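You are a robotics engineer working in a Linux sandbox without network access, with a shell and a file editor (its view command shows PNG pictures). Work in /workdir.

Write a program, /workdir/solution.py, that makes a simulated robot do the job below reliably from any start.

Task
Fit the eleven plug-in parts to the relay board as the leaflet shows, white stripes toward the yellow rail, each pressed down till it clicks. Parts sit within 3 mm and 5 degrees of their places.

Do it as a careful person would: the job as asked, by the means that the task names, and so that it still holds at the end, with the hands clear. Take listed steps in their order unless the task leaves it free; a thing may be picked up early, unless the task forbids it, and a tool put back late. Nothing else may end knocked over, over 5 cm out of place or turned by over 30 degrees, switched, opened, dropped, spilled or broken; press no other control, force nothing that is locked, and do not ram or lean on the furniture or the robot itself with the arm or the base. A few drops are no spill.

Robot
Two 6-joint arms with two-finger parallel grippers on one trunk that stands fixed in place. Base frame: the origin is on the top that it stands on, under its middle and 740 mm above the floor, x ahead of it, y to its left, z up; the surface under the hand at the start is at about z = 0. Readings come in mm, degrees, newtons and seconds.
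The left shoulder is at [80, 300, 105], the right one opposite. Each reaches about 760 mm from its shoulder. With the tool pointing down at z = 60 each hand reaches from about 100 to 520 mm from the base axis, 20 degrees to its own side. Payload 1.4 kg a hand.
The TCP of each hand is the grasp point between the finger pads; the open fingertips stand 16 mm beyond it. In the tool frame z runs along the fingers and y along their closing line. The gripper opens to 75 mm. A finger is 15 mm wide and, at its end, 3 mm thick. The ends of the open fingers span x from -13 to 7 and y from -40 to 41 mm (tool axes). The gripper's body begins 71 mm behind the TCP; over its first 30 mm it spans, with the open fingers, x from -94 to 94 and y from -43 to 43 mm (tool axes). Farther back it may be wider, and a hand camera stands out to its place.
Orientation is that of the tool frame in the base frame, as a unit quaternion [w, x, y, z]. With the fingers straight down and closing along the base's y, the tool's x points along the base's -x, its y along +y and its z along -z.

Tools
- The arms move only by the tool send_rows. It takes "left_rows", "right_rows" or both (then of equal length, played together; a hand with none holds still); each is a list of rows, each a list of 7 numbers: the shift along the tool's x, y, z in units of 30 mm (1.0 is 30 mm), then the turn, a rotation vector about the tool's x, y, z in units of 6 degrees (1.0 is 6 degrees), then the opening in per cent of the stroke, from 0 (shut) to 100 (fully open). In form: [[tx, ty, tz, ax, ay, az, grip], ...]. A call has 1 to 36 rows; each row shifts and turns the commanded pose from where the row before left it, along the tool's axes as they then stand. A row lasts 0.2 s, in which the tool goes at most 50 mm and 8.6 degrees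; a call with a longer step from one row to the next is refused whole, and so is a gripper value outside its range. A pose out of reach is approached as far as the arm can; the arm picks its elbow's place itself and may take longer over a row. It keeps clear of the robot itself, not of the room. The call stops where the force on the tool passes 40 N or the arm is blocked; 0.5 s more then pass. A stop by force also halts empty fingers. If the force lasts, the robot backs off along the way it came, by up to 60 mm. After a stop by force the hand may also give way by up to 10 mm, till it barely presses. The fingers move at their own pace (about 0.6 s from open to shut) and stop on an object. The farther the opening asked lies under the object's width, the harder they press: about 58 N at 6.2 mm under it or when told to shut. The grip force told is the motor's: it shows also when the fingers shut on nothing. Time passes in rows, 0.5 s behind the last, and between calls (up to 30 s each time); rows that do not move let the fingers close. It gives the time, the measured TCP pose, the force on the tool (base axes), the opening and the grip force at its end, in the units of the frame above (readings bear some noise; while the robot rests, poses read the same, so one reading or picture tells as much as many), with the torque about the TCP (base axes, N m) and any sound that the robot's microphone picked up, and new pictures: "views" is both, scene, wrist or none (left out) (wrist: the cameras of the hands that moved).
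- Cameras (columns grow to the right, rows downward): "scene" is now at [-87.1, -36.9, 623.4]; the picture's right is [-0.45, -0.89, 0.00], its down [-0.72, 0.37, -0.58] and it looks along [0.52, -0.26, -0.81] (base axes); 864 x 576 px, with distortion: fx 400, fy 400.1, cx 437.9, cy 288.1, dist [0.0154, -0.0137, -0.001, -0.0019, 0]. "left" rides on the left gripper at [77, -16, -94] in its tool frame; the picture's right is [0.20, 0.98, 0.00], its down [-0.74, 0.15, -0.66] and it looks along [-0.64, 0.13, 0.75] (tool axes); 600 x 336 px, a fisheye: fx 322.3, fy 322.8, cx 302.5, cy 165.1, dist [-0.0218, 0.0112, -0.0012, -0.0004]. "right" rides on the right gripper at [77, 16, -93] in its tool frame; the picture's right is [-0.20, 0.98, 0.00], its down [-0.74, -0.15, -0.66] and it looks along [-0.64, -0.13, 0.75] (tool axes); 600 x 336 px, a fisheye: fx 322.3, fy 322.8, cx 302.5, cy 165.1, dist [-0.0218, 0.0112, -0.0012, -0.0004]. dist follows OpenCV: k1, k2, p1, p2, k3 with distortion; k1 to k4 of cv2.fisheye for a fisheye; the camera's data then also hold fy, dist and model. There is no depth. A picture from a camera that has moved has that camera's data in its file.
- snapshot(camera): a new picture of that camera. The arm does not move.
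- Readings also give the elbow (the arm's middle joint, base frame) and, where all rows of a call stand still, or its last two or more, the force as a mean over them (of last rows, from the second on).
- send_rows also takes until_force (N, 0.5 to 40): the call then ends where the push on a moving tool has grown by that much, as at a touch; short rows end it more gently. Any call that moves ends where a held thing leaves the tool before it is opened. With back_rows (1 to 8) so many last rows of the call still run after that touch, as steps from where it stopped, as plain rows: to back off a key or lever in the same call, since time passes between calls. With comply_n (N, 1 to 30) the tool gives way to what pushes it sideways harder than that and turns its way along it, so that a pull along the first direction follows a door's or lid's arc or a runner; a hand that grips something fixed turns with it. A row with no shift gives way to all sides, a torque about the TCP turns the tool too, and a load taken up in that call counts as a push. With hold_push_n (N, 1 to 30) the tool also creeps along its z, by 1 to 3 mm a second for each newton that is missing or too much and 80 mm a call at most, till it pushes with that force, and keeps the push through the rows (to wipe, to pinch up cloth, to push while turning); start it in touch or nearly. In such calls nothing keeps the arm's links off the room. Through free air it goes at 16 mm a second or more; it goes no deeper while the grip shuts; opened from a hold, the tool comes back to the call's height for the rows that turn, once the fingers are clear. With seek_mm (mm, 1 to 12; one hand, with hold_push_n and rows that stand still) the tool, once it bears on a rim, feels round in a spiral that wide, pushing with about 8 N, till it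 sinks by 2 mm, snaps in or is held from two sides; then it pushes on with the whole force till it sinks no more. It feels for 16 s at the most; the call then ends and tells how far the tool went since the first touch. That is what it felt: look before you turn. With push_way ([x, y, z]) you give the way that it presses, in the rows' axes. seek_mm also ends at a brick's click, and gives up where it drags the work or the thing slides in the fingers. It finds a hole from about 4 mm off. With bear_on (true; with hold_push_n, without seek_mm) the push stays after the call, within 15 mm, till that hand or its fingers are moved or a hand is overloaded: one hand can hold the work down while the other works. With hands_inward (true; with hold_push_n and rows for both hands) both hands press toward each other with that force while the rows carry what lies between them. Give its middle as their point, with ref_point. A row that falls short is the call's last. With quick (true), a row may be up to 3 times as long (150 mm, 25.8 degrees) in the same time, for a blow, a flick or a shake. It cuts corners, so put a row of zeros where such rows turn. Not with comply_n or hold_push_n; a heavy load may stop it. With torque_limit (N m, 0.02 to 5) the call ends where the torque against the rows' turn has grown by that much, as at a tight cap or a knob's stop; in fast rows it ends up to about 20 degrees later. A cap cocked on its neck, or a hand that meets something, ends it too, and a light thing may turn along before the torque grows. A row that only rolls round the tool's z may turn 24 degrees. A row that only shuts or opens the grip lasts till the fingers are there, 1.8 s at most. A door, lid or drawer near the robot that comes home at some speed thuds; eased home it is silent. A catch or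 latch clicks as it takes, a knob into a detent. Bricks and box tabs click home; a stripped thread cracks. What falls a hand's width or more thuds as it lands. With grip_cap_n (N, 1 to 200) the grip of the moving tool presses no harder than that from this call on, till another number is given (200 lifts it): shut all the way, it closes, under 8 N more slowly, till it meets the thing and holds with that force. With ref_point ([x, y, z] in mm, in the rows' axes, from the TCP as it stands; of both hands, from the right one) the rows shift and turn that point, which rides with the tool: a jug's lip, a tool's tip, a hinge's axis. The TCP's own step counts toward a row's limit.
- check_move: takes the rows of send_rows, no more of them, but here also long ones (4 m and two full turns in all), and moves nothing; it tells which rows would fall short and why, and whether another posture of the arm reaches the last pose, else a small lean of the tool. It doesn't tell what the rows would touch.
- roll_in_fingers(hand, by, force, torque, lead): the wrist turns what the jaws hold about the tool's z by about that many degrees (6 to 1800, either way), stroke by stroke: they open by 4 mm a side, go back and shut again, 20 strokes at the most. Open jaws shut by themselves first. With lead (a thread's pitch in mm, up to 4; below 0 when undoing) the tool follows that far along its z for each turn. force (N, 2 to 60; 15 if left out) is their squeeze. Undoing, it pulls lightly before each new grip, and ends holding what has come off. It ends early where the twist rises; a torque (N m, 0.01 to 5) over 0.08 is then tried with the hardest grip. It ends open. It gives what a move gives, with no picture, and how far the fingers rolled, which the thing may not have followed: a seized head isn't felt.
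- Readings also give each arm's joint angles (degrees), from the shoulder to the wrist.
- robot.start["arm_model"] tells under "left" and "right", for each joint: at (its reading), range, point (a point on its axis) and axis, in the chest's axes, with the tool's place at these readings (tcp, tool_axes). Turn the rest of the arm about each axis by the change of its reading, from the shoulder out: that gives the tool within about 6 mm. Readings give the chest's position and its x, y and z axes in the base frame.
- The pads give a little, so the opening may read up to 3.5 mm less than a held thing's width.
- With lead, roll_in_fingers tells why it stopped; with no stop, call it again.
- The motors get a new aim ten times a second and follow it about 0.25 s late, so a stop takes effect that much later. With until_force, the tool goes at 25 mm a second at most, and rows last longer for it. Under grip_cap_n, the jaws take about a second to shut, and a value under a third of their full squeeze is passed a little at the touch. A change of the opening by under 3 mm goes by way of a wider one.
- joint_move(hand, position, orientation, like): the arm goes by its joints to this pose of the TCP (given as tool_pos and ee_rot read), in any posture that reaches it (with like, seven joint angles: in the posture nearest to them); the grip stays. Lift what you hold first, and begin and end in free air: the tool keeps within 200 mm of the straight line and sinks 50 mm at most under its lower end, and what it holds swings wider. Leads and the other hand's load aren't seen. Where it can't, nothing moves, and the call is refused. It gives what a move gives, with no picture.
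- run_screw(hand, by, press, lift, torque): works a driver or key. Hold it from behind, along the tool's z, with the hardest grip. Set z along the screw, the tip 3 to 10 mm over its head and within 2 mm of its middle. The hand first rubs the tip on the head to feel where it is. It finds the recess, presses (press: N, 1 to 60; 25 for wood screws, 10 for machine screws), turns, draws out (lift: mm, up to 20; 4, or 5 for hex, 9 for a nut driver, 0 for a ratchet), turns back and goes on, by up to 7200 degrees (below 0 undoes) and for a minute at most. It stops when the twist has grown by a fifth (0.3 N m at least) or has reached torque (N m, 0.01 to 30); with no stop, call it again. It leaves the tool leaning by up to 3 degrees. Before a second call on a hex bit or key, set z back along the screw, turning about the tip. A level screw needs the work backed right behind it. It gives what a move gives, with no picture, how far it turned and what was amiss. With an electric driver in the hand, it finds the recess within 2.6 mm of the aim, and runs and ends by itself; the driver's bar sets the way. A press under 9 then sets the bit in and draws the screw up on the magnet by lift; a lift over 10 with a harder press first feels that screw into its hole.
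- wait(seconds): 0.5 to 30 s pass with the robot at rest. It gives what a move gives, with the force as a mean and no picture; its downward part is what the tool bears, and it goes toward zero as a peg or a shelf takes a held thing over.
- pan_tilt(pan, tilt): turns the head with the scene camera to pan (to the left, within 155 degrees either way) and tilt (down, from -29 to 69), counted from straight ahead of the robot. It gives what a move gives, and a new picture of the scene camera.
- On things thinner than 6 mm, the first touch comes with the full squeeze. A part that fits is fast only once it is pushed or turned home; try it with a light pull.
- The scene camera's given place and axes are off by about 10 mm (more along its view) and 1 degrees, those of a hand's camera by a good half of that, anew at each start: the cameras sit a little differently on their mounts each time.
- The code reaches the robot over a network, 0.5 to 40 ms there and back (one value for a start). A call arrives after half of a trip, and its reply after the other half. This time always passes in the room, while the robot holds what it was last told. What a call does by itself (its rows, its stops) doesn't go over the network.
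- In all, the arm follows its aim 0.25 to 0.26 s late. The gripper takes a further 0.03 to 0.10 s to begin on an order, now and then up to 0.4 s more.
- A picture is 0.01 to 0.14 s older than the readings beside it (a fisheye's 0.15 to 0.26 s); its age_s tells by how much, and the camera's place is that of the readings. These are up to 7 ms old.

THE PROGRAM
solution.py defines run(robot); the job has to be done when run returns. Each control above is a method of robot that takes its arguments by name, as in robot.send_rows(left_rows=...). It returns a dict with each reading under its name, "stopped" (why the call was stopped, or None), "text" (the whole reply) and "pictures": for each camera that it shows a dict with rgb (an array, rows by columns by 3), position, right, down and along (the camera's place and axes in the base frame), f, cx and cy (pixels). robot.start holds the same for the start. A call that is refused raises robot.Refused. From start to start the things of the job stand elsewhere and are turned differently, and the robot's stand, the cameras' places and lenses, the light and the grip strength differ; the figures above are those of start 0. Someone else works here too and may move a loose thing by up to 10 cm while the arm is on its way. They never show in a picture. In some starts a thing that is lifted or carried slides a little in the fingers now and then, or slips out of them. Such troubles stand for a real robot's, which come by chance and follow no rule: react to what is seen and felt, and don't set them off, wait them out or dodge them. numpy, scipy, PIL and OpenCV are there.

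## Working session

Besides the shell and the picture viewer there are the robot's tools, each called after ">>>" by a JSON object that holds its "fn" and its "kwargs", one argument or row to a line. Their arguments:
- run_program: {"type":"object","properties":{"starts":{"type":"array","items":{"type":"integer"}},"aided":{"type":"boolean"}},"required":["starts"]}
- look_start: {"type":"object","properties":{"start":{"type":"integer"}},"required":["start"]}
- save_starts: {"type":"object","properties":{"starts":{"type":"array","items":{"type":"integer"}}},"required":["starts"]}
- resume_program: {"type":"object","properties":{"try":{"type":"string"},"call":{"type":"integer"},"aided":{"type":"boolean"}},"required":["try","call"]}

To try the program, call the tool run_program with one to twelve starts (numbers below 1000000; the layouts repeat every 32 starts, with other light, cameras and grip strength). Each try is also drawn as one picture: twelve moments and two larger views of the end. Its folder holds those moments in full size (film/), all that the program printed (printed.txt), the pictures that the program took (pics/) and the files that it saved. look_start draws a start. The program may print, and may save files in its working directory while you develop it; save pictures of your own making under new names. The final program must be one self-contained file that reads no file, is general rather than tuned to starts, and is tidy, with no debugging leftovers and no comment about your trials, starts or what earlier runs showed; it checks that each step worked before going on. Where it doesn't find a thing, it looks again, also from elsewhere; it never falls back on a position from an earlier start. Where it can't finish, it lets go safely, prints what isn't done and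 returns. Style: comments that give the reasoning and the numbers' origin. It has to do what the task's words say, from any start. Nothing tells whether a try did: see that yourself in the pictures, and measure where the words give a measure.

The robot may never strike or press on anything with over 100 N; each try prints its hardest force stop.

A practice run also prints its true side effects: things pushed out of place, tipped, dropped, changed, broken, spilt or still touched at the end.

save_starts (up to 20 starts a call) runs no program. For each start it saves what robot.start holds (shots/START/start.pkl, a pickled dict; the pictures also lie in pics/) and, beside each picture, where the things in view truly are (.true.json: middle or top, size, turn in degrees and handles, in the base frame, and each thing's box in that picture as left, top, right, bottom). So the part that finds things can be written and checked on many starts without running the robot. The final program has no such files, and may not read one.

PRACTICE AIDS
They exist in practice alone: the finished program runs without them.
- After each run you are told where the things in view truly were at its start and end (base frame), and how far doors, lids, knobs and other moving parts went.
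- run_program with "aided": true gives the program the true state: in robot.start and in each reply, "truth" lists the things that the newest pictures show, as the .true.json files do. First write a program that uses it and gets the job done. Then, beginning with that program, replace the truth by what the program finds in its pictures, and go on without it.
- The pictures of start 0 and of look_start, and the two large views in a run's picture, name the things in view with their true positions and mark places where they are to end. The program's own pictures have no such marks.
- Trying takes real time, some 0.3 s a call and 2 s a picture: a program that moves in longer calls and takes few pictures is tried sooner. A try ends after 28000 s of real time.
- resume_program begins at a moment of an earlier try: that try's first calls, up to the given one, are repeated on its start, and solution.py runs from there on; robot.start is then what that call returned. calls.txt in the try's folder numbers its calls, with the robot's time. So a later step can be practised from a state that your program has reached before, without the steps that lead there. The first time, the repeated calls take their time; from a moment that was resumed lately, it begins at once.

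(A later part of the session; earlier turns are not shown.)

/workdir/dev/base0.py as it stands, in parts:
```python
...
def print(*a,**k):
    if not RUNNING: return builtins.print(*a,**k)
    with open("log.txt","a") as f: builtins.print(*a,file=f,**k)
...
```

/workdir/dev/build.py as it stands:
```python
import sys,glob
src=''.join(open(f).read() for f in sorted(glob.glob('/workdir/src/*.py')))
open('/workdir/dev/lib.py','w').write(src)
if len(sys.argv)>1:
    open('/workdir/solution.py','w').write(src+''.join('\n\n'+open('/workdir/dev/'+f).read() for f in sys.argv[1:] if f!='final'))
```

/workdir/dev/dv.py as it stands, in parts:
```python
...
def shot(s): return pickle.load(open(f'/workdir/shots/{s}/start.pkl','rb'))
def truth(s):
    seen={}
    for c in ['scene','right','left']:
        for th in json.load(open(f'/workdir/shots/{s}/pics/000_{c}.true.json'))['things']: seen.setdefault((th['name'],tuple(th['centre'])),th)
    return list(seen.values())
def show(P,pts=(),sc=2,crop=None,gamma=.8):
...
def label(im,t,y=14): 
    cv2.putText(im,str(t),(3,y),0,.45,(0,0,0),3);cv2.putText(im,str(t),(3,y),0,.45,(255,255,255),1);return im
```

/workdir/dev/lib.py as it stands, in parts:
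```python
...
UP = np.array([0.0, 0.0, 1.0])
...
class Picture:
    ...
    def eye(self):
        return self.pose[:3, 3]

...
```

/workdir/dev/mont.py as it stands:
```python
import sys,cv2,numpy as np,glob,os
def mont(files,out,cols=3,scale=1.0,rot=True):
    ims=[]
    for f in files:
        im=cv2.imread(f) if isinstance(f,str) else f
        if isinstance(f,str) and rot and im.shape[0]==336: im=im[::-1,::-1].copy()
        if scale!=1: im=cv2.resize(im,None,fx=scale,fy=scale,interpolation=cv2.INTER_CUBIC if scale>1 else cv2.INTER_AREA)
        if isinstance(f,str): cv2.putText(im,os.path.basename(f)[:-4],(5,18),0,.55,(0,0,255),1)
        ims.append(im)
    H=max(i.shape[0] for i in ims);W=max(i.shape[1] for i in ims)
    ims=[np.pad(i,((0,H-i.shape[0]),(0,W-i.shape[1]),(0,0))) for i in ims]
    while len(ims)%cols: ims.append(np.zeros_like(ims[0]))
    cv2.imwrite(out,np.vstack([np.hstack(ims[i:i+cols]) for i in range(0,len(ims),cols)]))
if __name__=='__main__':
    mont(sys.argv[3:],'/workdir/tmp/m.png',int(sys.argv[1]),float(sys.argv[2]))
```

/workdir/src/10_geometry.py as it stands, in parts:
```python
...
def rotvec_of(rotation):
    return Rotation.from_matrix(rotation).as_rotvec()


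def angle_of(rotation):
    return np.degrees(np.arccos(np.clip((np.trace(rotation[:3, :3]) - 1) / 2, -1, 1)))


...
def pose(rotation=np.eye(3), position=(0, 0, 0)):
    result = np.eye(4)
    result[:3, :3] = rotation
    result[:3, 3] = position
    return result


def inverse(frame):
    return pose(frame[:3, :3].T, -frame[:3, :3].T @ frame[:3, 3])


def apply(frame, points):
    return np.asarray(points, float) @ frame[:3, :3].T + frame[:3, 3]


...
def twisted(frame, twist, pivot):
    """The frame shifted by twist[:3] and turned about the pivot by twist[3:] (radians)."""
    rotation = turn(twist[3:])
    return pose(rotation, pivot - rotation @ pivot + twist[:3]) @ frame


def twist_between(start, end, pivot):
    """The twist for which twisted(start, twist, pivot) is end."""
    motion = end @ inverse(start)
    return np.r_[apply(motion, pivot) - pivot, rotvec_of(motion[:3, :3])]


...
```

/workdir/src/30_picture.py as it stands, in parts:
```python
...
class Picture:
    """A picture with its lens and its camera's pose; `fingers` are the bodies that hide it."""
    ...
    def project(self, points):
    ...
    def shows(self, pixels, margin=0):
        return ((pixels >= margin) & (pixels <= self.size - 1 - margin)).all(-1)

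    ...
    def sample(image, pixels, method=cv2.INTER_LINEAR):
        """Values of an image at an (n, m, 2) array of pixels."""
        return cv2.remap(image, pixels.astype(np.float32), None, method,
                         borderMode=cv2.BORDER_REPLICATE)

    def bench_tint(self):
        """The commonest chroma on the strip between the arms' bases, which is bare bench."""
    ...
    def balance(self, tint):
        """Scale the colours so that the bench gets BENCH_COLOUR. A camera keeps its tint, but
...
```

```bash
cd /workdir; python3 - <<'E'
import pickle,pprint
d=pickle.load(open('shots/0/start.pkl','rb'))
for k,v in d.items():
    if k=='pictures': print({c:list(p) for c,p in v.items()})
    elif k=='text': pass
    else: print(k,v)
E
```

```text
stopped None
clock 0.0
left_tool_pos [397.2, 296.9, 117.3]
left_ee_rot [-0.006, 0.001, 1.0, -0.002]
left_ft_force [0.0, -0.4, -0.1]
left_moment [0.0, -0.05, 0.01]
left_width 74.7
left_gripper_force 0.1
left_joint angles [0.4, 25.2, 0.0, 75.6, 80.0, 89.8, 0.3]
left_elbow [191.2, 300.1, 345.3]
right_tool_pos [189.4, -627.9, 121.4]
right_ee_rot [0.001, 0.001, 1.0, -0.006]
right_ft_force [0.6, 0.2, -0.7]
right_moment [0.03, -0.01, -0.03]
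right_width 74.7
right_gripper_force 0.1
right_joint angles [-62.0, 21.3, 0.0, 80.0, 78.0, 90.3, -61.9]
right_elbow [116.1, -403.5, 352.0]
chest position [-0.1, -0.2, 104.9]
chest axes [[1.0, 0.0, 0.0], [0.0, 1.0, 0.0], [0.0, 0.0, 1.0]]
head pan, tilt [-26.8, 54.2]
{'scene': ['position', 'right', 'down', 'along', 'f', 'cx', 'cy', 'fy', 'dist', 'model', 'age_s', 'rgb'], 'right': ['position', 'right', 'down', 'along', 'f', 'cx', 'cy', 'fy', 'dist', 'model', 'age_s', 'rgb'], 'left': ['position', 'right', 'down', 'along', 'f', 'cx', 'cy', 'fy', 'dist', 'model', 'age_s', 'rgb']}
arm_model {'left': {'at': [0.41, 25.21, 0.0, 75.56, 79.96, 89.79, 0.34], 'range': [[-148.0, 173.0], [-88.0, 118.0], [0.0, 0.0], [2.0, 175.0], [-88.0, 88.0], [2.0, 178.0], [-118.0, 118.0]], 'point': [[60.0, 300.0, -40.9], [80.0, 299.8, 0.0], [80.0, 299.8, 0.0], [192.4, 299.0, 238.9], [444.3, 297.2, 252.1], [482.9, 296.9, 177.6], [442.9, 297.1, 142.8]], 'axis': [[0.0, 0.0, -1.0], [0.0072, 1.0, 0.0], [0.0, 0.0, 0.0], [0.0072, 1.0, 0.0], [0.0072, 1.0, 0.0], [0.9999, -0.0072, -0.0127], [0.0128, 0.0036, 0.9999]], 'slides': [False, False, False, False, False, False, False], 'tcp': [397.3, 296.7, 12.3], 'tool_axes': [[-0.9999, 0.0012, 0.0128], [0.0011, 1.0, -0.0037], [-0.0128, -0.0036, -0.9999]]}, 'right': {'at': [-62.01, 21.33, 0.0, 79.98, 78.0, 90.28, -61.89], 'range': [[-148.0, 173.0], [-88.0, 118.0], [0.0, 0.0], [2.0, 175.0], [-88.0, 88.0], [2.0, 178.0], [-118.0, 118.0]], 'point': [[60.0, -300.0, -40.9], [69.4, -317.6, 0.0], [69.4, -317.6, 0.0], [114.5, -402.4, 246.0], [232.7, -625.0, 256.8], [251.7, -660.6, 183.3], [233.2, -626.2, 147.5]], 'axis': [[0.0, 0.0, 1.0], [0.883, 0.4693, 0.0], [0.0, 0.0, 0.0], [0.883, 0.4693, 0.0], [0.883, 0.4693, 0.0], [-0.4693, 0.883, -0.0122], [0.0014, -0.0131, -0.9999]], 'slides':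 [False, False, False, False, False, False, False], 'tcp': [189.4, -627.8, 16.4], 'tool_axes': [[-1.0, 0.0022, -0.0014], [0.0022, 0.9999, -0.0131], [0.0014, -0.0131, -0.9999]]}}
```

```bash
cd /workdir; export OMP_NUM_THREADS=1; cat > tmp/a.py <<'E'
import sys;sys.path.insert(0,'/workdir/dev')
from dv import *
from scipy.optimize import least_squares
def fk(P,base,a):
    h,a2,a3,a4,a5,a6=np.radians(a)
    r=np.array([np.cos(h),np.sin(h),0]);n=np.array([-np.sin(h),np.cos(h),0])
    way=lambda l:r*np.sin(l)+UP*np.cos(l)
    c=base+P[0]*r+P[1]*UP+P[2]*way(a2)+P[3]*way(a2+a3-np.radians(P[4]))+P[5]*way(a2+a3+a4)
    l=a2+a3+a4;x0=way(l+np.pi/2);z=way(l)*np.cos(a5)-n*np.sin(a5);x=x0*np.cos(a6)+np.cross(z,x0)*np.sin(a6)
    return pose(np.c_[x,np.cross(z,x),z],c+P[6]*x+P[7]*z+P[8]*np.cross(z,x))
D=[]
R=[shot(s) for s in range(32)]
for run in('006_start0','007_start3','007_start7','004_start0'):
    try:R+=[r for t,r,c in pickle.load(open(f'runs/{run}/log.pkl','rb'))]
    except Exception as e:print(e)
for r in R:
    for h,sg in(('left',-1),('right',1)):
        if h+'_joint angles' in r:
            a=(np.array(r[h+'_joint angles'])[[0,1,3,4,5,6]]-[0,0,0,0,90,0])*[sg,1,1,1,sg,sg];q=r[h+'_ee_rot']
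            D.append((np.array([60,-300*sg,0]),a,pose(Rotation.from_quat(np.roll(q,-1)).as_matrix(),r[h+'_tool_pos'])))
D=D[::3];print(len(D))
f=lambda P:np.ravel([(fk(P,b,a)-T)[:3,3] for b,a,T in D])
P=least_squares(f,[20,105,264,252.2,13.76,74,43.9,166.4,0]).x;print(P,f(P).reshape(-1,3).std(0),f(P).reshape(-1,3).mean(0),np.abs(f(P)).max(),max(angle_of(inverse(fk(P,b,a))@T) for b,a,T in D))
print(np.array([shot(s)['chest position'] for s in range(32)]).std(0))
r=R[40];print({k:v for k,v in r.items() if k not in('pictures','truth')})
print([list(r) for r in R[33:36]])
E
python3 tmp/a.py
```

```text
172
[ 20.42 104.66 264.   251.89  13.77  73.65  44.   166.39  -0.04] [0.19 0.17 0.22] [ 0.   -0.02 -0.  ] 0.5341791567464682 0.20652657853210923
[0.09 0.1  0.13]
{'stopped': None, 'text': "clock: 21.0\nleft_tool_pos: [530.2, 259.7, 120.2]\nleft_ee_rot: [0.376, 0.04, 0.926, -0.016]\nleft_ft_force: [-0.3, -0.6, -2.8]\nleft_moment: [0.0, -0.05, 0.03]\nleft_width: 74.7\nleft_gripper_force: 0.0\nleft_joint angles: [4.9, 14.5, 0.0, 97.8, 23.4, 90.0, -0.1]\nleft_elbow: [144.6, 293.4, 361.5]\nright_tool_pos: [189.6, -627.9, 121.4]\nright_ee_rot: [0.001, 0.001, 1.0, -0.007]\nright_ft_force: [1.0, 0.5, 0.5]\nright_moment: [0.0, -0.01, 0.01]\nright_width: 74.7\nright_gripper_force: 0.1\nright_joint angles: [-62.0, 21.3, 0.0, 80.0, 78.0, 90.3, -61.9]\nright_elbow: [115.6, -401.2, 350.7]\nleft joints allow a turn about the tool's z of: [120.0, -120.0]\nchest position: [-0.1, -0.2, 104.9]\nchest axes: [[1.0, 0.0, 0.0], [0.0, 1.0, 0.0], [0.0, 0.0, 1.0]]\nhead pan, tilt: [-26.8, 54.2]", 'clock': 21.0, 'left_tool_pos': [530.2, 259.7, 120.2], 'left_ee_rot': [0.376, 0.04, 0.926, -0.016], 'left_ft_force': [-0.3, -0.6, -2.8], 'left_moment': [0.0, -0.05, 0.03], 'left_width': 74.7, 'left_gripper_force':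 0.0, 'left_joint angles': [4.9, 14.5, 0.0, 97.8, 23.4, 90.0, -0.1], 'left_elbow': [144.6, 293.4, 361.5], 'right_tool_pos': [189.6, -627.9, 121.4], 'right_ee_rot': [0.001, 0.001, 1.0, -0.007], 'right_ft_force': [1.0, 0.5, 0.5], 'right_moment': [0.0, -0.01, 0.01], 'right_width': 74.7, 'right_gripper_force': 0.1, 'right_joint angles': [-62.0, 21.3, 0.0, 80.0, 78.0, 90.3, -61.9], 'right_elbow': [115.6, -401.2, 350.7], "left joints allow a turn about the tool's z of": [120.0, -120.0], 'chest position': [-0.1, -0.2, 104.9], 'chest axes': [[1.0, 0.0, 0.0], [0.0, 1.0, 0.0], [0.0, 0.0, 1.0]], 'head pan, tilt': [-26.8, 54.2]}
[['stopped', 'text', 'clock', 'left_tool_pos', 'left_ee_rot', 'left_ft_force', 'left_moment', 'left_width', 'left_gripper_force', 'left_joint angles', 'left_elbow', 'right_tool_pos', 'right_ee_rot', 'right_ft_force', 'right_moment', 'right_width', 'right_gripper_force', 'right_joint angles', 'right_elbow', "left joints allow a turn about the tool's z of", 'chest position', 'chest axes', 'head pan, tilt', 'stopped in row 7 (left hand)', 'pictures'], ['stopped', 'text', 'clock', 'left_tool_pos', 'left_ee_rot', 'left_ft_force', 'left_moment', 'left_width', 'left_gripper_force', 'left_joint angles', 'left_elbow', 'right_tool_pos', 'right_ee_rot', 'right_ft_force', 'right_moment', 'right_width', 'right_gripper_force', 'right_joint angles', 'right_elbow', "left joints allow a turn about the tool's z of", 'chest position', 'chest axes', 'head pan, tilt', 'pictures'], ['stopped', 'text', 'clock', 'left_tool_pos', 'left_ee_rot', 'left_ft_force', 'left_moment', 'left_width', 'left_gripper_force', 'left_joint angles', 'left_elbow', 'right_tool_pos', 'right_ee_rot', 'right_ft_force', 'right_moment', 'right_width', 'right_gripper_force', 'right_joint angles', 'right_elbow',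 "left joints allow a turn about the tool's z of", 'chest position', 'chest axes', 'head pan, tilt', 'pictures']]
```

```bash
cd /workdir; grep TOUCH runs/006_start0/log.txt | cut -c1-150; ls runs/006_start0 runs/006_start0/film | head -40; export OMP_NUM_THREADS=1; cat > tmp/a.py <<'E'
import sys;sys.path.insert(0,'/workdir/dev')
from dv import *
L=pickle.load(open('runs/006_start0/log.pkl','rb'));ims=[]
for t,r,c in L:
    if 'left_tool_pos' in r:last=r
    if 'scene' in r.get('pictures',{}):
        P=Picture(r['pictures']['scene']);P.balance(P.bench_tint())
        T=pose(Rotation.from_quat(np.roll(last['left_ee_rot'],-1)).as_matrix(),last['left_tool_pos'])
        ims.append(show(P,[],4,(P.project(apply(T,[0,0,-100])),75),.55))
mont(ims,'tmp/m.png',2)
E
python3 tmp/a.py
```

```text
runs/006_start0:
calls.txt
film
film.png
log.pkl
pics
printed.txt
solution.py

runs/006_start0/film:
00_0s.png
01_20s.png
02_32s.png
03_41s.png
04_54s.png
05_78s.png
06_93s.png
07_112s.png
08_135s.png
09_161s.png
10_189s.png
11_219s.pnggrep: runs/006_start0/log.txt: No such file or directory
```

View /workdir/tmp/m.png

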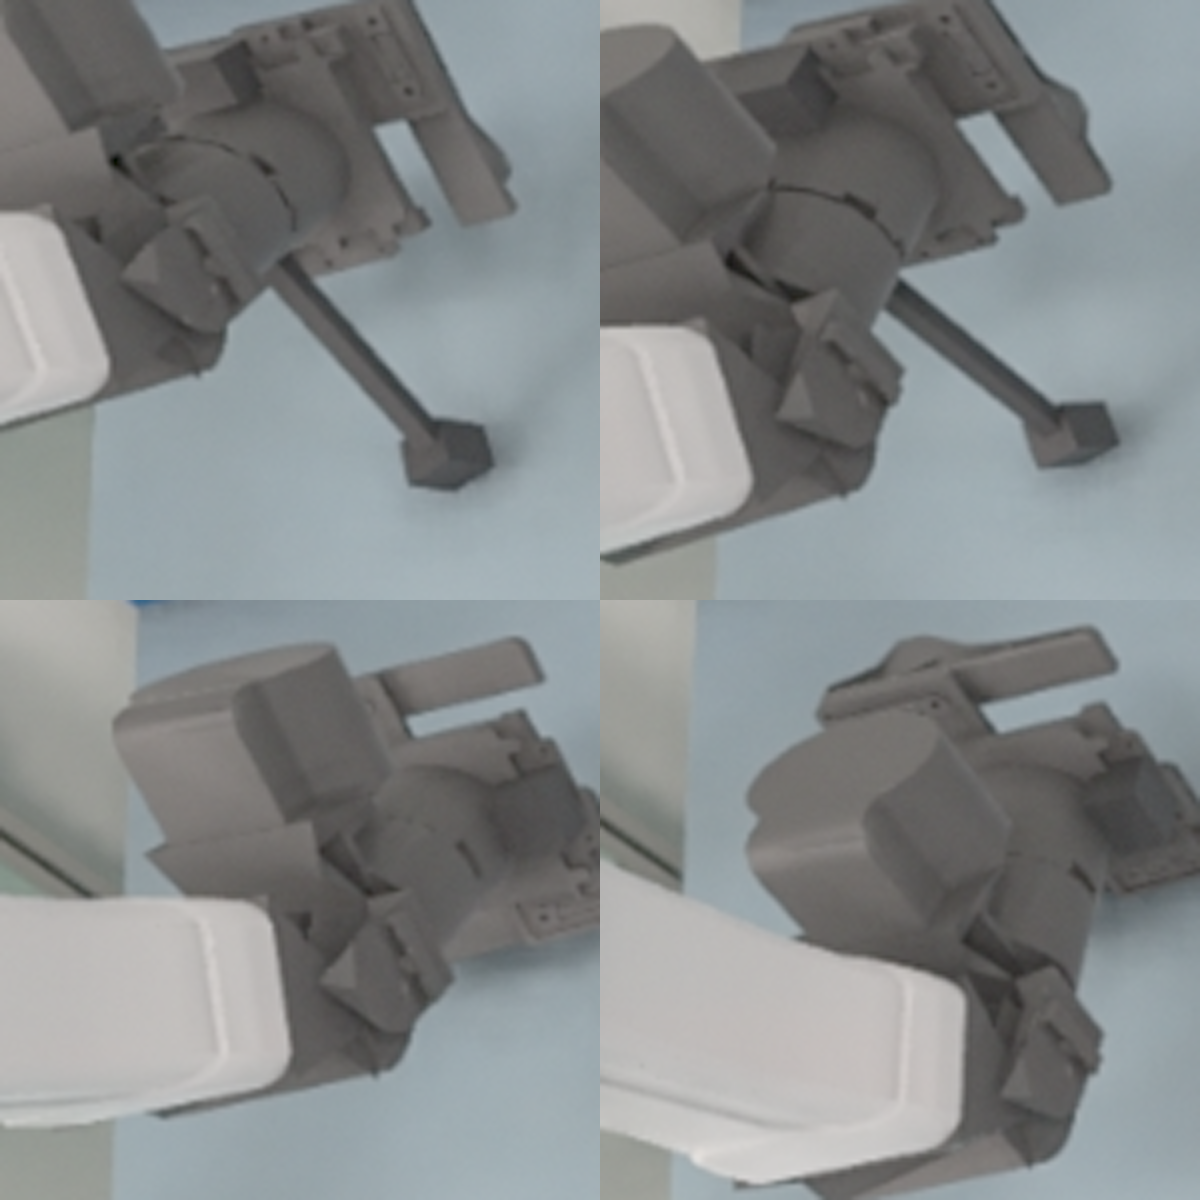

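```bash
cd /workdir; export OMP_NUM_THREADS=1; cat > src/40_arm.py <<'E'

# ---------------------------------------------------------------------------- the arms
# A posture is six angles: heading, shoulder, elbow, wrist pitch, wrist yaw (0 is straight)
# and roll. The lengths are those of robot.start["arm_model"], the same for both arms.

BASES = {"left": np.array([60.0, 300.0, 0.0]), "right": np.array([60.0, -300.0, 0.0])}
SHOULDER_OUT, SHOULDER_UP = 20.4, 104.7
UPPER_ARM, FOREARM, CROOK, WRIST_LINK = 264.0, 251.9, 13.77, 73.65
WRIST_TO_TCP = np.array([44.0, 0.0, 166.4])
# The joints' ranges; the elbow ends where the arm is straight.
JOINT_LOW = np.array([-148.0, -88.0, CROOK, -88.0, -88.0, -118.0])
JOINT_HIGH = np.array([148.0, 118.0, 175.0, 88.0, 88.0, 118.0])
STROKE = 75.0
# The hand cameras as drawn: place, and the picture's right and line of sight, in tool axes.
MOUNTS = {"left": ((77.45, -16.2, -93.8), (0.2026, 0.9793, -0.0004), (-0.6432, 0.1334, 0.754)),
          "right": ((77.42, 16.09, -93.74), (-0.2029, 0.9792, 0.0), (-0.643, -0.1332, 0.7542))}


def drawn_mount(hand):
    place, right, along = MOUNTS[hand]
    axes = np.array([right, np.cross(along, right), along]).T
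    return pose(Rotation.from_matrix(axes).as_matrix(), place)


def arm_plane(heading):
    """Outward and leftward unit vectors for headings in radians, given as a column."""
    zero = np.zeros_like(heading)
    return (np.concatenate([np.cos(heading), np.sin(heading), zero], -1),
            np.concatenate([-np.sin(heading), np.cos(heading), zero], -1))


def chain(hand, postures):
    """Tool poses, a point on each joint's axis, and these axes, for any array of postures."""
    heading, shoulder, elbow, pitch, yaw, roll = np.moveaxis(np.radians(postures)[..., None], -2, 0)
    out, left = arm_plane(heading)

    def way(lean):
        return out * np.sin(lean) + UP * np.cos(lean)

    lean = shoulder + elbow + pitch
    links = [BASES[hand] + 0 * out, SHOULDER_OUT * out + SHOULDER_UP * UP, UPPER_ARM * way(shoulder),
             FOREARM * way(shoulder + elbow - np.radians(CROOK)), WRIST_LINK * way(lean), 0 * out]
    joints = np.cumsum(np.stack(links, -2), -2)
    across, z = way(lean + np.pi / 2), way(lean) * np.cos(yaw) - left * np.sin(yaw)
    x = across * np.cos(roll) + np.cross(z, across) * np.sin(roll)
    tools = np.tile(np.eye(4), (*x.shape[:-1], 1, 1))
    tools[..., :3, :3] = np.stack([x, np.cross(z, x), z], -1)
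    tools[..., :3, 3] = joints[..., 5, :] + tools[..., :3, :3] @ WRIST_TO_TCP
    return tools, joints, np.stack([UP + 0 * out, left, left, left, across, z], -2)


def postures_for(hand, tools):
    """The postures that give these tool poses; out of reach the elbow comes out below its range."""
    x, z = tools[..., :3, 0], tools[..., :3, 2]
    wrist = tools[..., :3, 3] - tools[..., :3, :3] @ WRIST_TO_TCP - BASES[hand]
    heading = np.arctan2(wrist[..., 1], wrist[..., 0])
    out, left = arm_plane(heading[..., None])
    yaw = np.arcsin(np.clip(-(z * left).sum(-1), -1, 1))
    lean = np.arctan2((z * out).sum(-1), z[..., 2]) % (2 * np.pi)
    across = out * np.cos(lean)[..., None] - UP * np.sin(lean)[..., None]
    roll = np.arctan2((x * np.cross(z, across)).sum(-1), (x * across).sum(-1))
    far = (wrist * out).sum(-1) - SHOULDER_OUT - WRIST_LINK * np.sin(lean)
    high = wrist[..., 2] - SHOULDER_UP - WRIST_LINK * np.cos(lean)
    cosine = (far ** 2 + high ** 2 - UPPER_ARM ** 2 - FOREARM ** 2) / (2 * UPPER_ARM * FOREARM)
    bend = np.arccos(np.clip(cosine, -1, 1))
    shoulder = np.arctan2(far, high) - np.arctan2(FOREARM * np.sin(bend),
                                                  UPPER_ARM + FOREARM * np.cos(bend))
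    elbow = bend + np.radians(CROOK) - np.maximum(cosine - 1, 0)
    return np.degrees(np.stack([heading, shoulder, elbow, lean - shoulder - elbow, yaw, roll], -1))


def gravity_torques(hand, postures):
    """Rough joint torques in N m, from masses of 1.3, 1, 0.5 and 0.9 kg along the arm."""
    tools, joints, axes = chain(hand, postures)
    gripper = joints[..., 5, :] + 56 * tools[..., :3, 2]
    torques = np.zeros(np.shape(postures))
    for place, mass, carried_by in ((joints[..., 2, :], 1.3, 2), (joints[..., 3, :], 1.0, 3),
                                    (joints[..., 4, :], 0.5, 4), (gripper, 0.9, 6)):
        moments = np.cross(place[..., None, :] - joints, -0.00981 * mass * UP)
        torques[..., :carried_by] += (moments * axes).sum(-1)[..., :carried_by]
    return torques


class Arm:
    """One arm. Its methods take and give true poses: `errors` tells how far each joint truly
    stands from its reading, as an offset, a give under gravity and a play."""

    ROW_SHIFT, ROW_TURN = 40.0, 7.5     # under the 50 mm and 8.6 degrees that a row may have

    def __init__(self, robot, hand):
        self.robot, self.hand, self.base = robot, hand, BASES[hand]
        self.errors = np.zeros((3, 6))
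        self.mount = drawn_mount(hand)
        self.play, self.read = np.zeros(6), None
        self.take(robot.start)
        self.opening = STROKE

    def take(self, reply):
        """Note a reply's readings. The TCP is told more finely than the angles, so it trims them."""
        mirror = -1 if self.hand == "left" else 1
        read = np.delete(reply[self.hand + "_joint angles"], 2) - [0, 0, 0, 0, 90, 0]
        read *= [mirror, 1, 1, 1, mirror, mirror]
        tool, joints, axes = chain(self.hand, read)
        levers = np.radians(np.cross(axes, tool[:3, 3] - joints)).T
        miss = reply[self.hand + "_tool_pos"] - tool[:3, 3]
        read += levers.T @ np.linalg.solve(levers @ levers.T + 4 * np.eye(3), miss)
        if self.read is not None:
            self.play = np.clip(self.play + (read - self.read) / 0.15, -1, 1)
        self.read, self.reply = read, reply
        self.width = reply[self.hand + "_width"]
        self.force = np.array(reply[self.hand + "_ft_force"])

    def causes(self, read):
        """What each row of `errors` is multiplied by at these readings."""
        ones = np.ones(np.shape(read))
        return np.stack([ones, gravity_torques(self.hand, read), ones * self.play], -2)

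    def readings_for(self, postures):
        rough = postures - self.errors[0]
        return postures - (self.errors * self.causes(rough)).sum(-2)

    @property
    def posture(self):
        return self.read + (self.errors * self.causes(self.read)).sum(0)

    @property
    def tool(self):
        return chain(self.hand, self.posture)[0]

    def spare(self, postures):
        """Degrees that are left to the nearest end of a joint's range."""
        read = postures - self.errors[0]
        return np.minimum(read - JOINT_LOW, JOINT_HIGH - read).min(-1)

    def send(self, postures, opening=None, rest=0, **options):
        """One row to each posture, then `rest` still rows. True if all of them were played."""
        self.opening = self.opening if opening is None else float(np.clip(opening, 0, STROKE))
        grip = 100 * self.opening / STROKE
        read = self.readings_for(np.vstack([self.posture, *postures]))
        tools = chain(self.hand, read)[0]
        rows = []
        for before, after in zip(tools, tools[1:]):
            step = inverse(before) @ after
            rows.append([*step[:3, 3] / 30, *np.degrees(rotvec_of(step[:3, :3])) / 6, grip])
        rows = np.array(rows + [[0, 0, 0, 0, 0, 0, grip]] * rest).tolist()
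        for first in range(0, len(rows), 36):
            self.take(self.robot.send_rows(**{self.hand + "_rows": rows[first:first + 36]}, **options))
            if self.reply["stopped"] or any("out of reach" in key for key in self.reply):
                return False
        return True

    def paced(self, path, longest=ROW_SHIFT):
        """The fewest postures along path(0..1) whose steps each fit into a row."""
        for count in itertools.count(1):
            postures = path(np.linspace(0, 1, count + 1)[:, None])
            tools = chain(self.hand, postures)[0]
            shifts = np.linalg.norm(np.diff(tools[:, :3, 3], axis=0), axis=1)
            cosines = ((tools[1:, :3, :3] * tools[:-1, :3, :3]).sum((1, 2)) - 1) / 2
            if shifts.max() <= longest and cosines.min() >= np.cos(np.radians(self.ROW_TURN)):
                return list(postures[1:])

    def swing(self, stations, **options):
        """Go by the joints through these postures."""
        stations = [self.posture, *stations]
        return self.send([posture for a, b in zip(stations, stations[1:])
                          for posture in self.paced(lambda s, a=a, b=b: a + s * (b - a))], **options)

    def slide(self, target, longest=ROW_SHIFT, **options):
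        """Go to a tool pose in a straight line."""
        start = self.tool
        twist = twist_between(start, target, start[:3, 3])

        def line(shares):
            tools = np.array([twisted(start, share * twist, start[:3, 3]) for share in shares])
            return postures_for(self.hand, tools)

        return self.send(self.paced(line, longest), **options)

    def settle(self, target, within):
        """The soft joints stop a little short; add what is missing till it is small."""
        for _ in range(4):
            miss = twist_between(self.tool, target, target[:3, 3])
            if np.linalg.norm(miss * [1, 1, 1, 50, 50, 50]) < within:
                break
            self.slide(target, rest=1)
E
python3 dev/build.py; cat > tmp/a.py <<'E'
import sys;sys.path.insert(0,'/workdir/dev')
from dv import *
rng=np.random.default_rng(0);q=rng.uniform([-90,0,30,-60,-60,-110],[90,80,120,80,60,110],(1000,6))
T=chain('left',q)[0];t=time.time();q2=postures_for('left',T);print(time.time()-t,np.percentile(np.abs(q-q2).max(1),[50,90,95,99]))
class R:start=shot(0)
for h in BASES:
    a=Arm(R,h);print(a.read,a.tool,R.start[h+'_tool_pos'],gravity_torques(h,a.read))
t=time.time()
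for i in range(100):a.tool
print((time.time()-t)*10,'ms')
L=pickle.load(open('runs/006_start0/log.pkl','rb'))
for t,r,c in L:
    if t.startswith('TOUCH'):print(t,r['left_tool_pos'],r['left_ft_force'],r['stopped'],[(k,v) for k,v in r.items() if 'row' in k])
print({k for run in ('004_start0','005_start0','006_start0') for t,r,c in pickle.load(open(f'runs/{run}/log.pkl','rb')) for k in r})
E
python3 tmp/a.py | cut -c1-420
```

```text
0.0009131431579589844 [0. 0. 0. 0.]
[-0.39 25.2  75.58 79.98  0.2  -0.3 ] [[ -1.     0.    -0.01 397.18]
 [  0.     1.    -0.   296.89]
 [  0.01  -0.    -1.   117.3 ]
 [  0.     0.     0.     1.  ]] [397.2, 296.9, 117.3] [ 0.    9.98  5.9  -0.02 -0.    0.  ]
[-62.    21.31  79.99  77.99   0.3  -61.9 ] [[  -1.      0.      0.    189.4 ]
 [   0.      1.     -0.01 -627.89]
 [  -0.     -0.01   -1.    121.41]
 [   0.      0.      0.      1.  ]] [189.4, -627.9, 121.4] [ 0.    9.43  5.94  0.02 -0.    0.  ]
0.5384469032287598 ms
TOUCH g100 p0 s0 [457.9, 265.7, 17.7] [-2.7, 0.2, 0.9] stopped in row 7 (left hand): the force on the tool changed by as much as was asked; the commanded pose now lies on the row's line, as far along as the tool got [('stopped in row 7 (left hand)', "the force on the tool changed by as much as was asked; the commanded pose now lies on the row's line, as far along as the tool got")]
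TOUCH g100 p30 s0 [537.8, 257.5, 22.1] [-1.0, 0.0, 0.5] stopped in row 13 (left hand): the force on the tool changed by as much as was asked; the commanded pose now lies on the row's line, as far along as the tool got [('stopped in row 13 (left hand)', "the force on the tool changed by as much as was asked; the commanded pose now lies on the row's line, as far along as the tool got")]
TOUCH g100 p45 s0 [535.0, 258.4, 22.8] [-1.0, 0.7, 0.4] stopped in row 13 (left hand): the force on the tool changed by as much as was asked; the commanded pose now lies on the row's line, as far along as the tool got [('stopped in row 13 (left hand)', "the force on the tool changed by as much as was asked; the commanded pose now lies on the row's line, as far along as the tool got")]
TOUCH g100 p60 s0 [537.9, 258.0, 36.3] [-0.5, -0.3, 0.5] stopped in row 12 (left hand): the force on the tool changed by as much as was asked; the commanded pose now lies on the row's line, as far along as the tool got [('stopped in row 12 (left hand)', "the force on the tool changed by as much as was asked; the commanded pose now lies on the row's line, as far along as the tool got")]
TOUCH g100 p75 s0 [538.9, 257.7, 75.6] [-0.1, -0.3, 0.1] stopped in row 7 (left hand): the force on the tool changed by as much as was asked; the commanded pose now lies on the row's line, as far along as the tool got [('stopped in row 7 (left hand)', "the force on the tool changed by as much as was asked; the commanded pose now lies on the row's line, as far along as the tool got")]
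TOUCH g100 p60 s90 [538.1, 257.3, 52.0] [0.0, 0.1, -0.1] stopped in row 10 (left hand): the force on the tool changed by as much as was asked; the commanded pose now lies on the row's line, as far along as the tool got [('stopped in row 10 (left hand)', "the force on the tool changed by as much as was asked; the commanded pose now lies on the row's line, as far along as the tool got")]
TOUCH g100 p75 s90 [542.9, 255.0, 57.3] [-0.1, 0.7, -2.0] stopped in row 10 (left hand): the force on the tool changed by as much as was asked; the commanded pose now lies on the row's line, as far along as the tool got [('stopped in row 10 (left hand)', "the force on the tool changed by as much as was asked; the commanded pose now lies on the row's line, as far along as the tool got")]
TOUCH g100 p60 s115 [538.8, 255.8, 62.0] [-0.9, -0.3, -1.3] stopped in row 8 (left hand): the force on the tool changed by as much as was asked; the commanded pose now lies on the row's line, as far along as the tool got [('stopped in row 8 (left hand)', "the force on the tool changed by as much as was asked; the commanded pose now lies on the row's line, as far along as the tool got")]
TOUCH g100 p60 s45 [537.5, 257.2, 45.5] [-0.9, 0.1, -0.9] stopped in row 11 (left hand): the force on the tool changed by as much as was asked; the commanded pose now lies on the row's line, as far along as the tool got [('stopped in row 11 (left hand)', "the force on the tool changed by as much as was asked; the commanded pose now lies on the row's line, as far along as the tool got")]
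TOUCH g0 p0 s0 [458.3, 265.3, 16.9] [0.9, 0.2, 0.7] stopped in row 7 (left hand): the force on the tool changed by as much as was asked; the commanded pose now lies on the row's line, as far along as the tool got [('stopped in row 7 (left hand)', "the force on the tool changed by as much as was asked; the commanded pose now lies on the row's line, as far along as the tool got")]
TOUCH g0 p45 s0 [536.5, 258.8, 22.8] [-0.5, 0.3, -0.6] stopped in row 13 (left hand): the force on the tool changed by as much as was asked; the commanded pose now lies on the row's line, as far along as the tool got [('stopped in row 13 (left hand)', "the force on the tool changed by as much as was asked; the commanded pose now lies on the row's line, as far along as the tool got")]
TOUCH g0 p75 s0 [539.3, 258.3, 75.1] [0.0, 0.5, -0.9] stopped in row 7 (left hand): the force on the tool changed by as much as was asked; the commanded pose now lies on the row's line, as far along as the tool got [('stopped in row 7 (left hand)', "the force on the tool changed by as much as was asked; the commanded pose now lies on the row's line, as far along as the tool got")]
TOUCH g0 p75 s90 [537.7, 258.3, 31.1] [0.1, -0.2, -2.7] stopped in row 12 (left hand): the force on the tool changed by as much as was asked; the commanded pose now lies on the row's line, as far along as the tool got [('stopped in row 12 (left hand)', "the force on the tool changed by as much as was asked; the commanded pose now lies on the row's line, as far along as the tool got")]
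{'left_tool_pos', 'right_elbow', 'stopped in row 10 (left hand)', 'left_ee_rot', 'left_mean force', 'left_gripper_force', 'stopped in row 8 (left hand)', 'truth', 'right_ee_rot', 'stopped in row 7 (left hand)', 'right_mean force', 'clock', 'right_width', 'chest axes', 'left_moment', 'pictures', 'left_joint angles', 'text', 'right_gripper_force', 'right_joint angles', 'stopped in row 13 (left hand)', "left joints allo
```

```bash
cd /workdir; export OMP_NUM_THREADS=1; cat > tmp/a.py <<'E'
import sys;sys.path.insert(0,'/workdir/dev')
from dv import *
B=pickle.load(open('tmp/boards.pkl','rb'));print(type(B),B[0])
ims=[]
for s in(0,1,2,5,10,21):
    P=Picture(shot(s)['pictures']['scene']);P.balance(P.bench_tint())
    g=np.stack(np.meshgrid(np.arange(1000,-300,-3.),np.arange(700,-1200,-3.),0,indexing='ij'),-1)[:,:,0]
    px=P.project(g);im=np.clip(P.sample(P.rgb,px)*P.shows(px)[...,None],0,255).astype(np.uint8)[:,:,::-1].copy()
    for t in truth(s):
        c=t['centre'];cv2.circle(im,(int((700-c[1])/3),int((1000-c[0])/3)),9,(0,0,255),1)
    ims.append(label(im,s))
mont(ims,'tmp/m.png',2)
E
python3 tmp/a.py
```

```text
<class 'dict'> [[  -0.      1.     -0.    330.5 ]
 [  -1.     -0.      0.   -303.26]
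 [   0.      0.      1.     19.05]
 [   0.      0.      0.      1.  ]]
```

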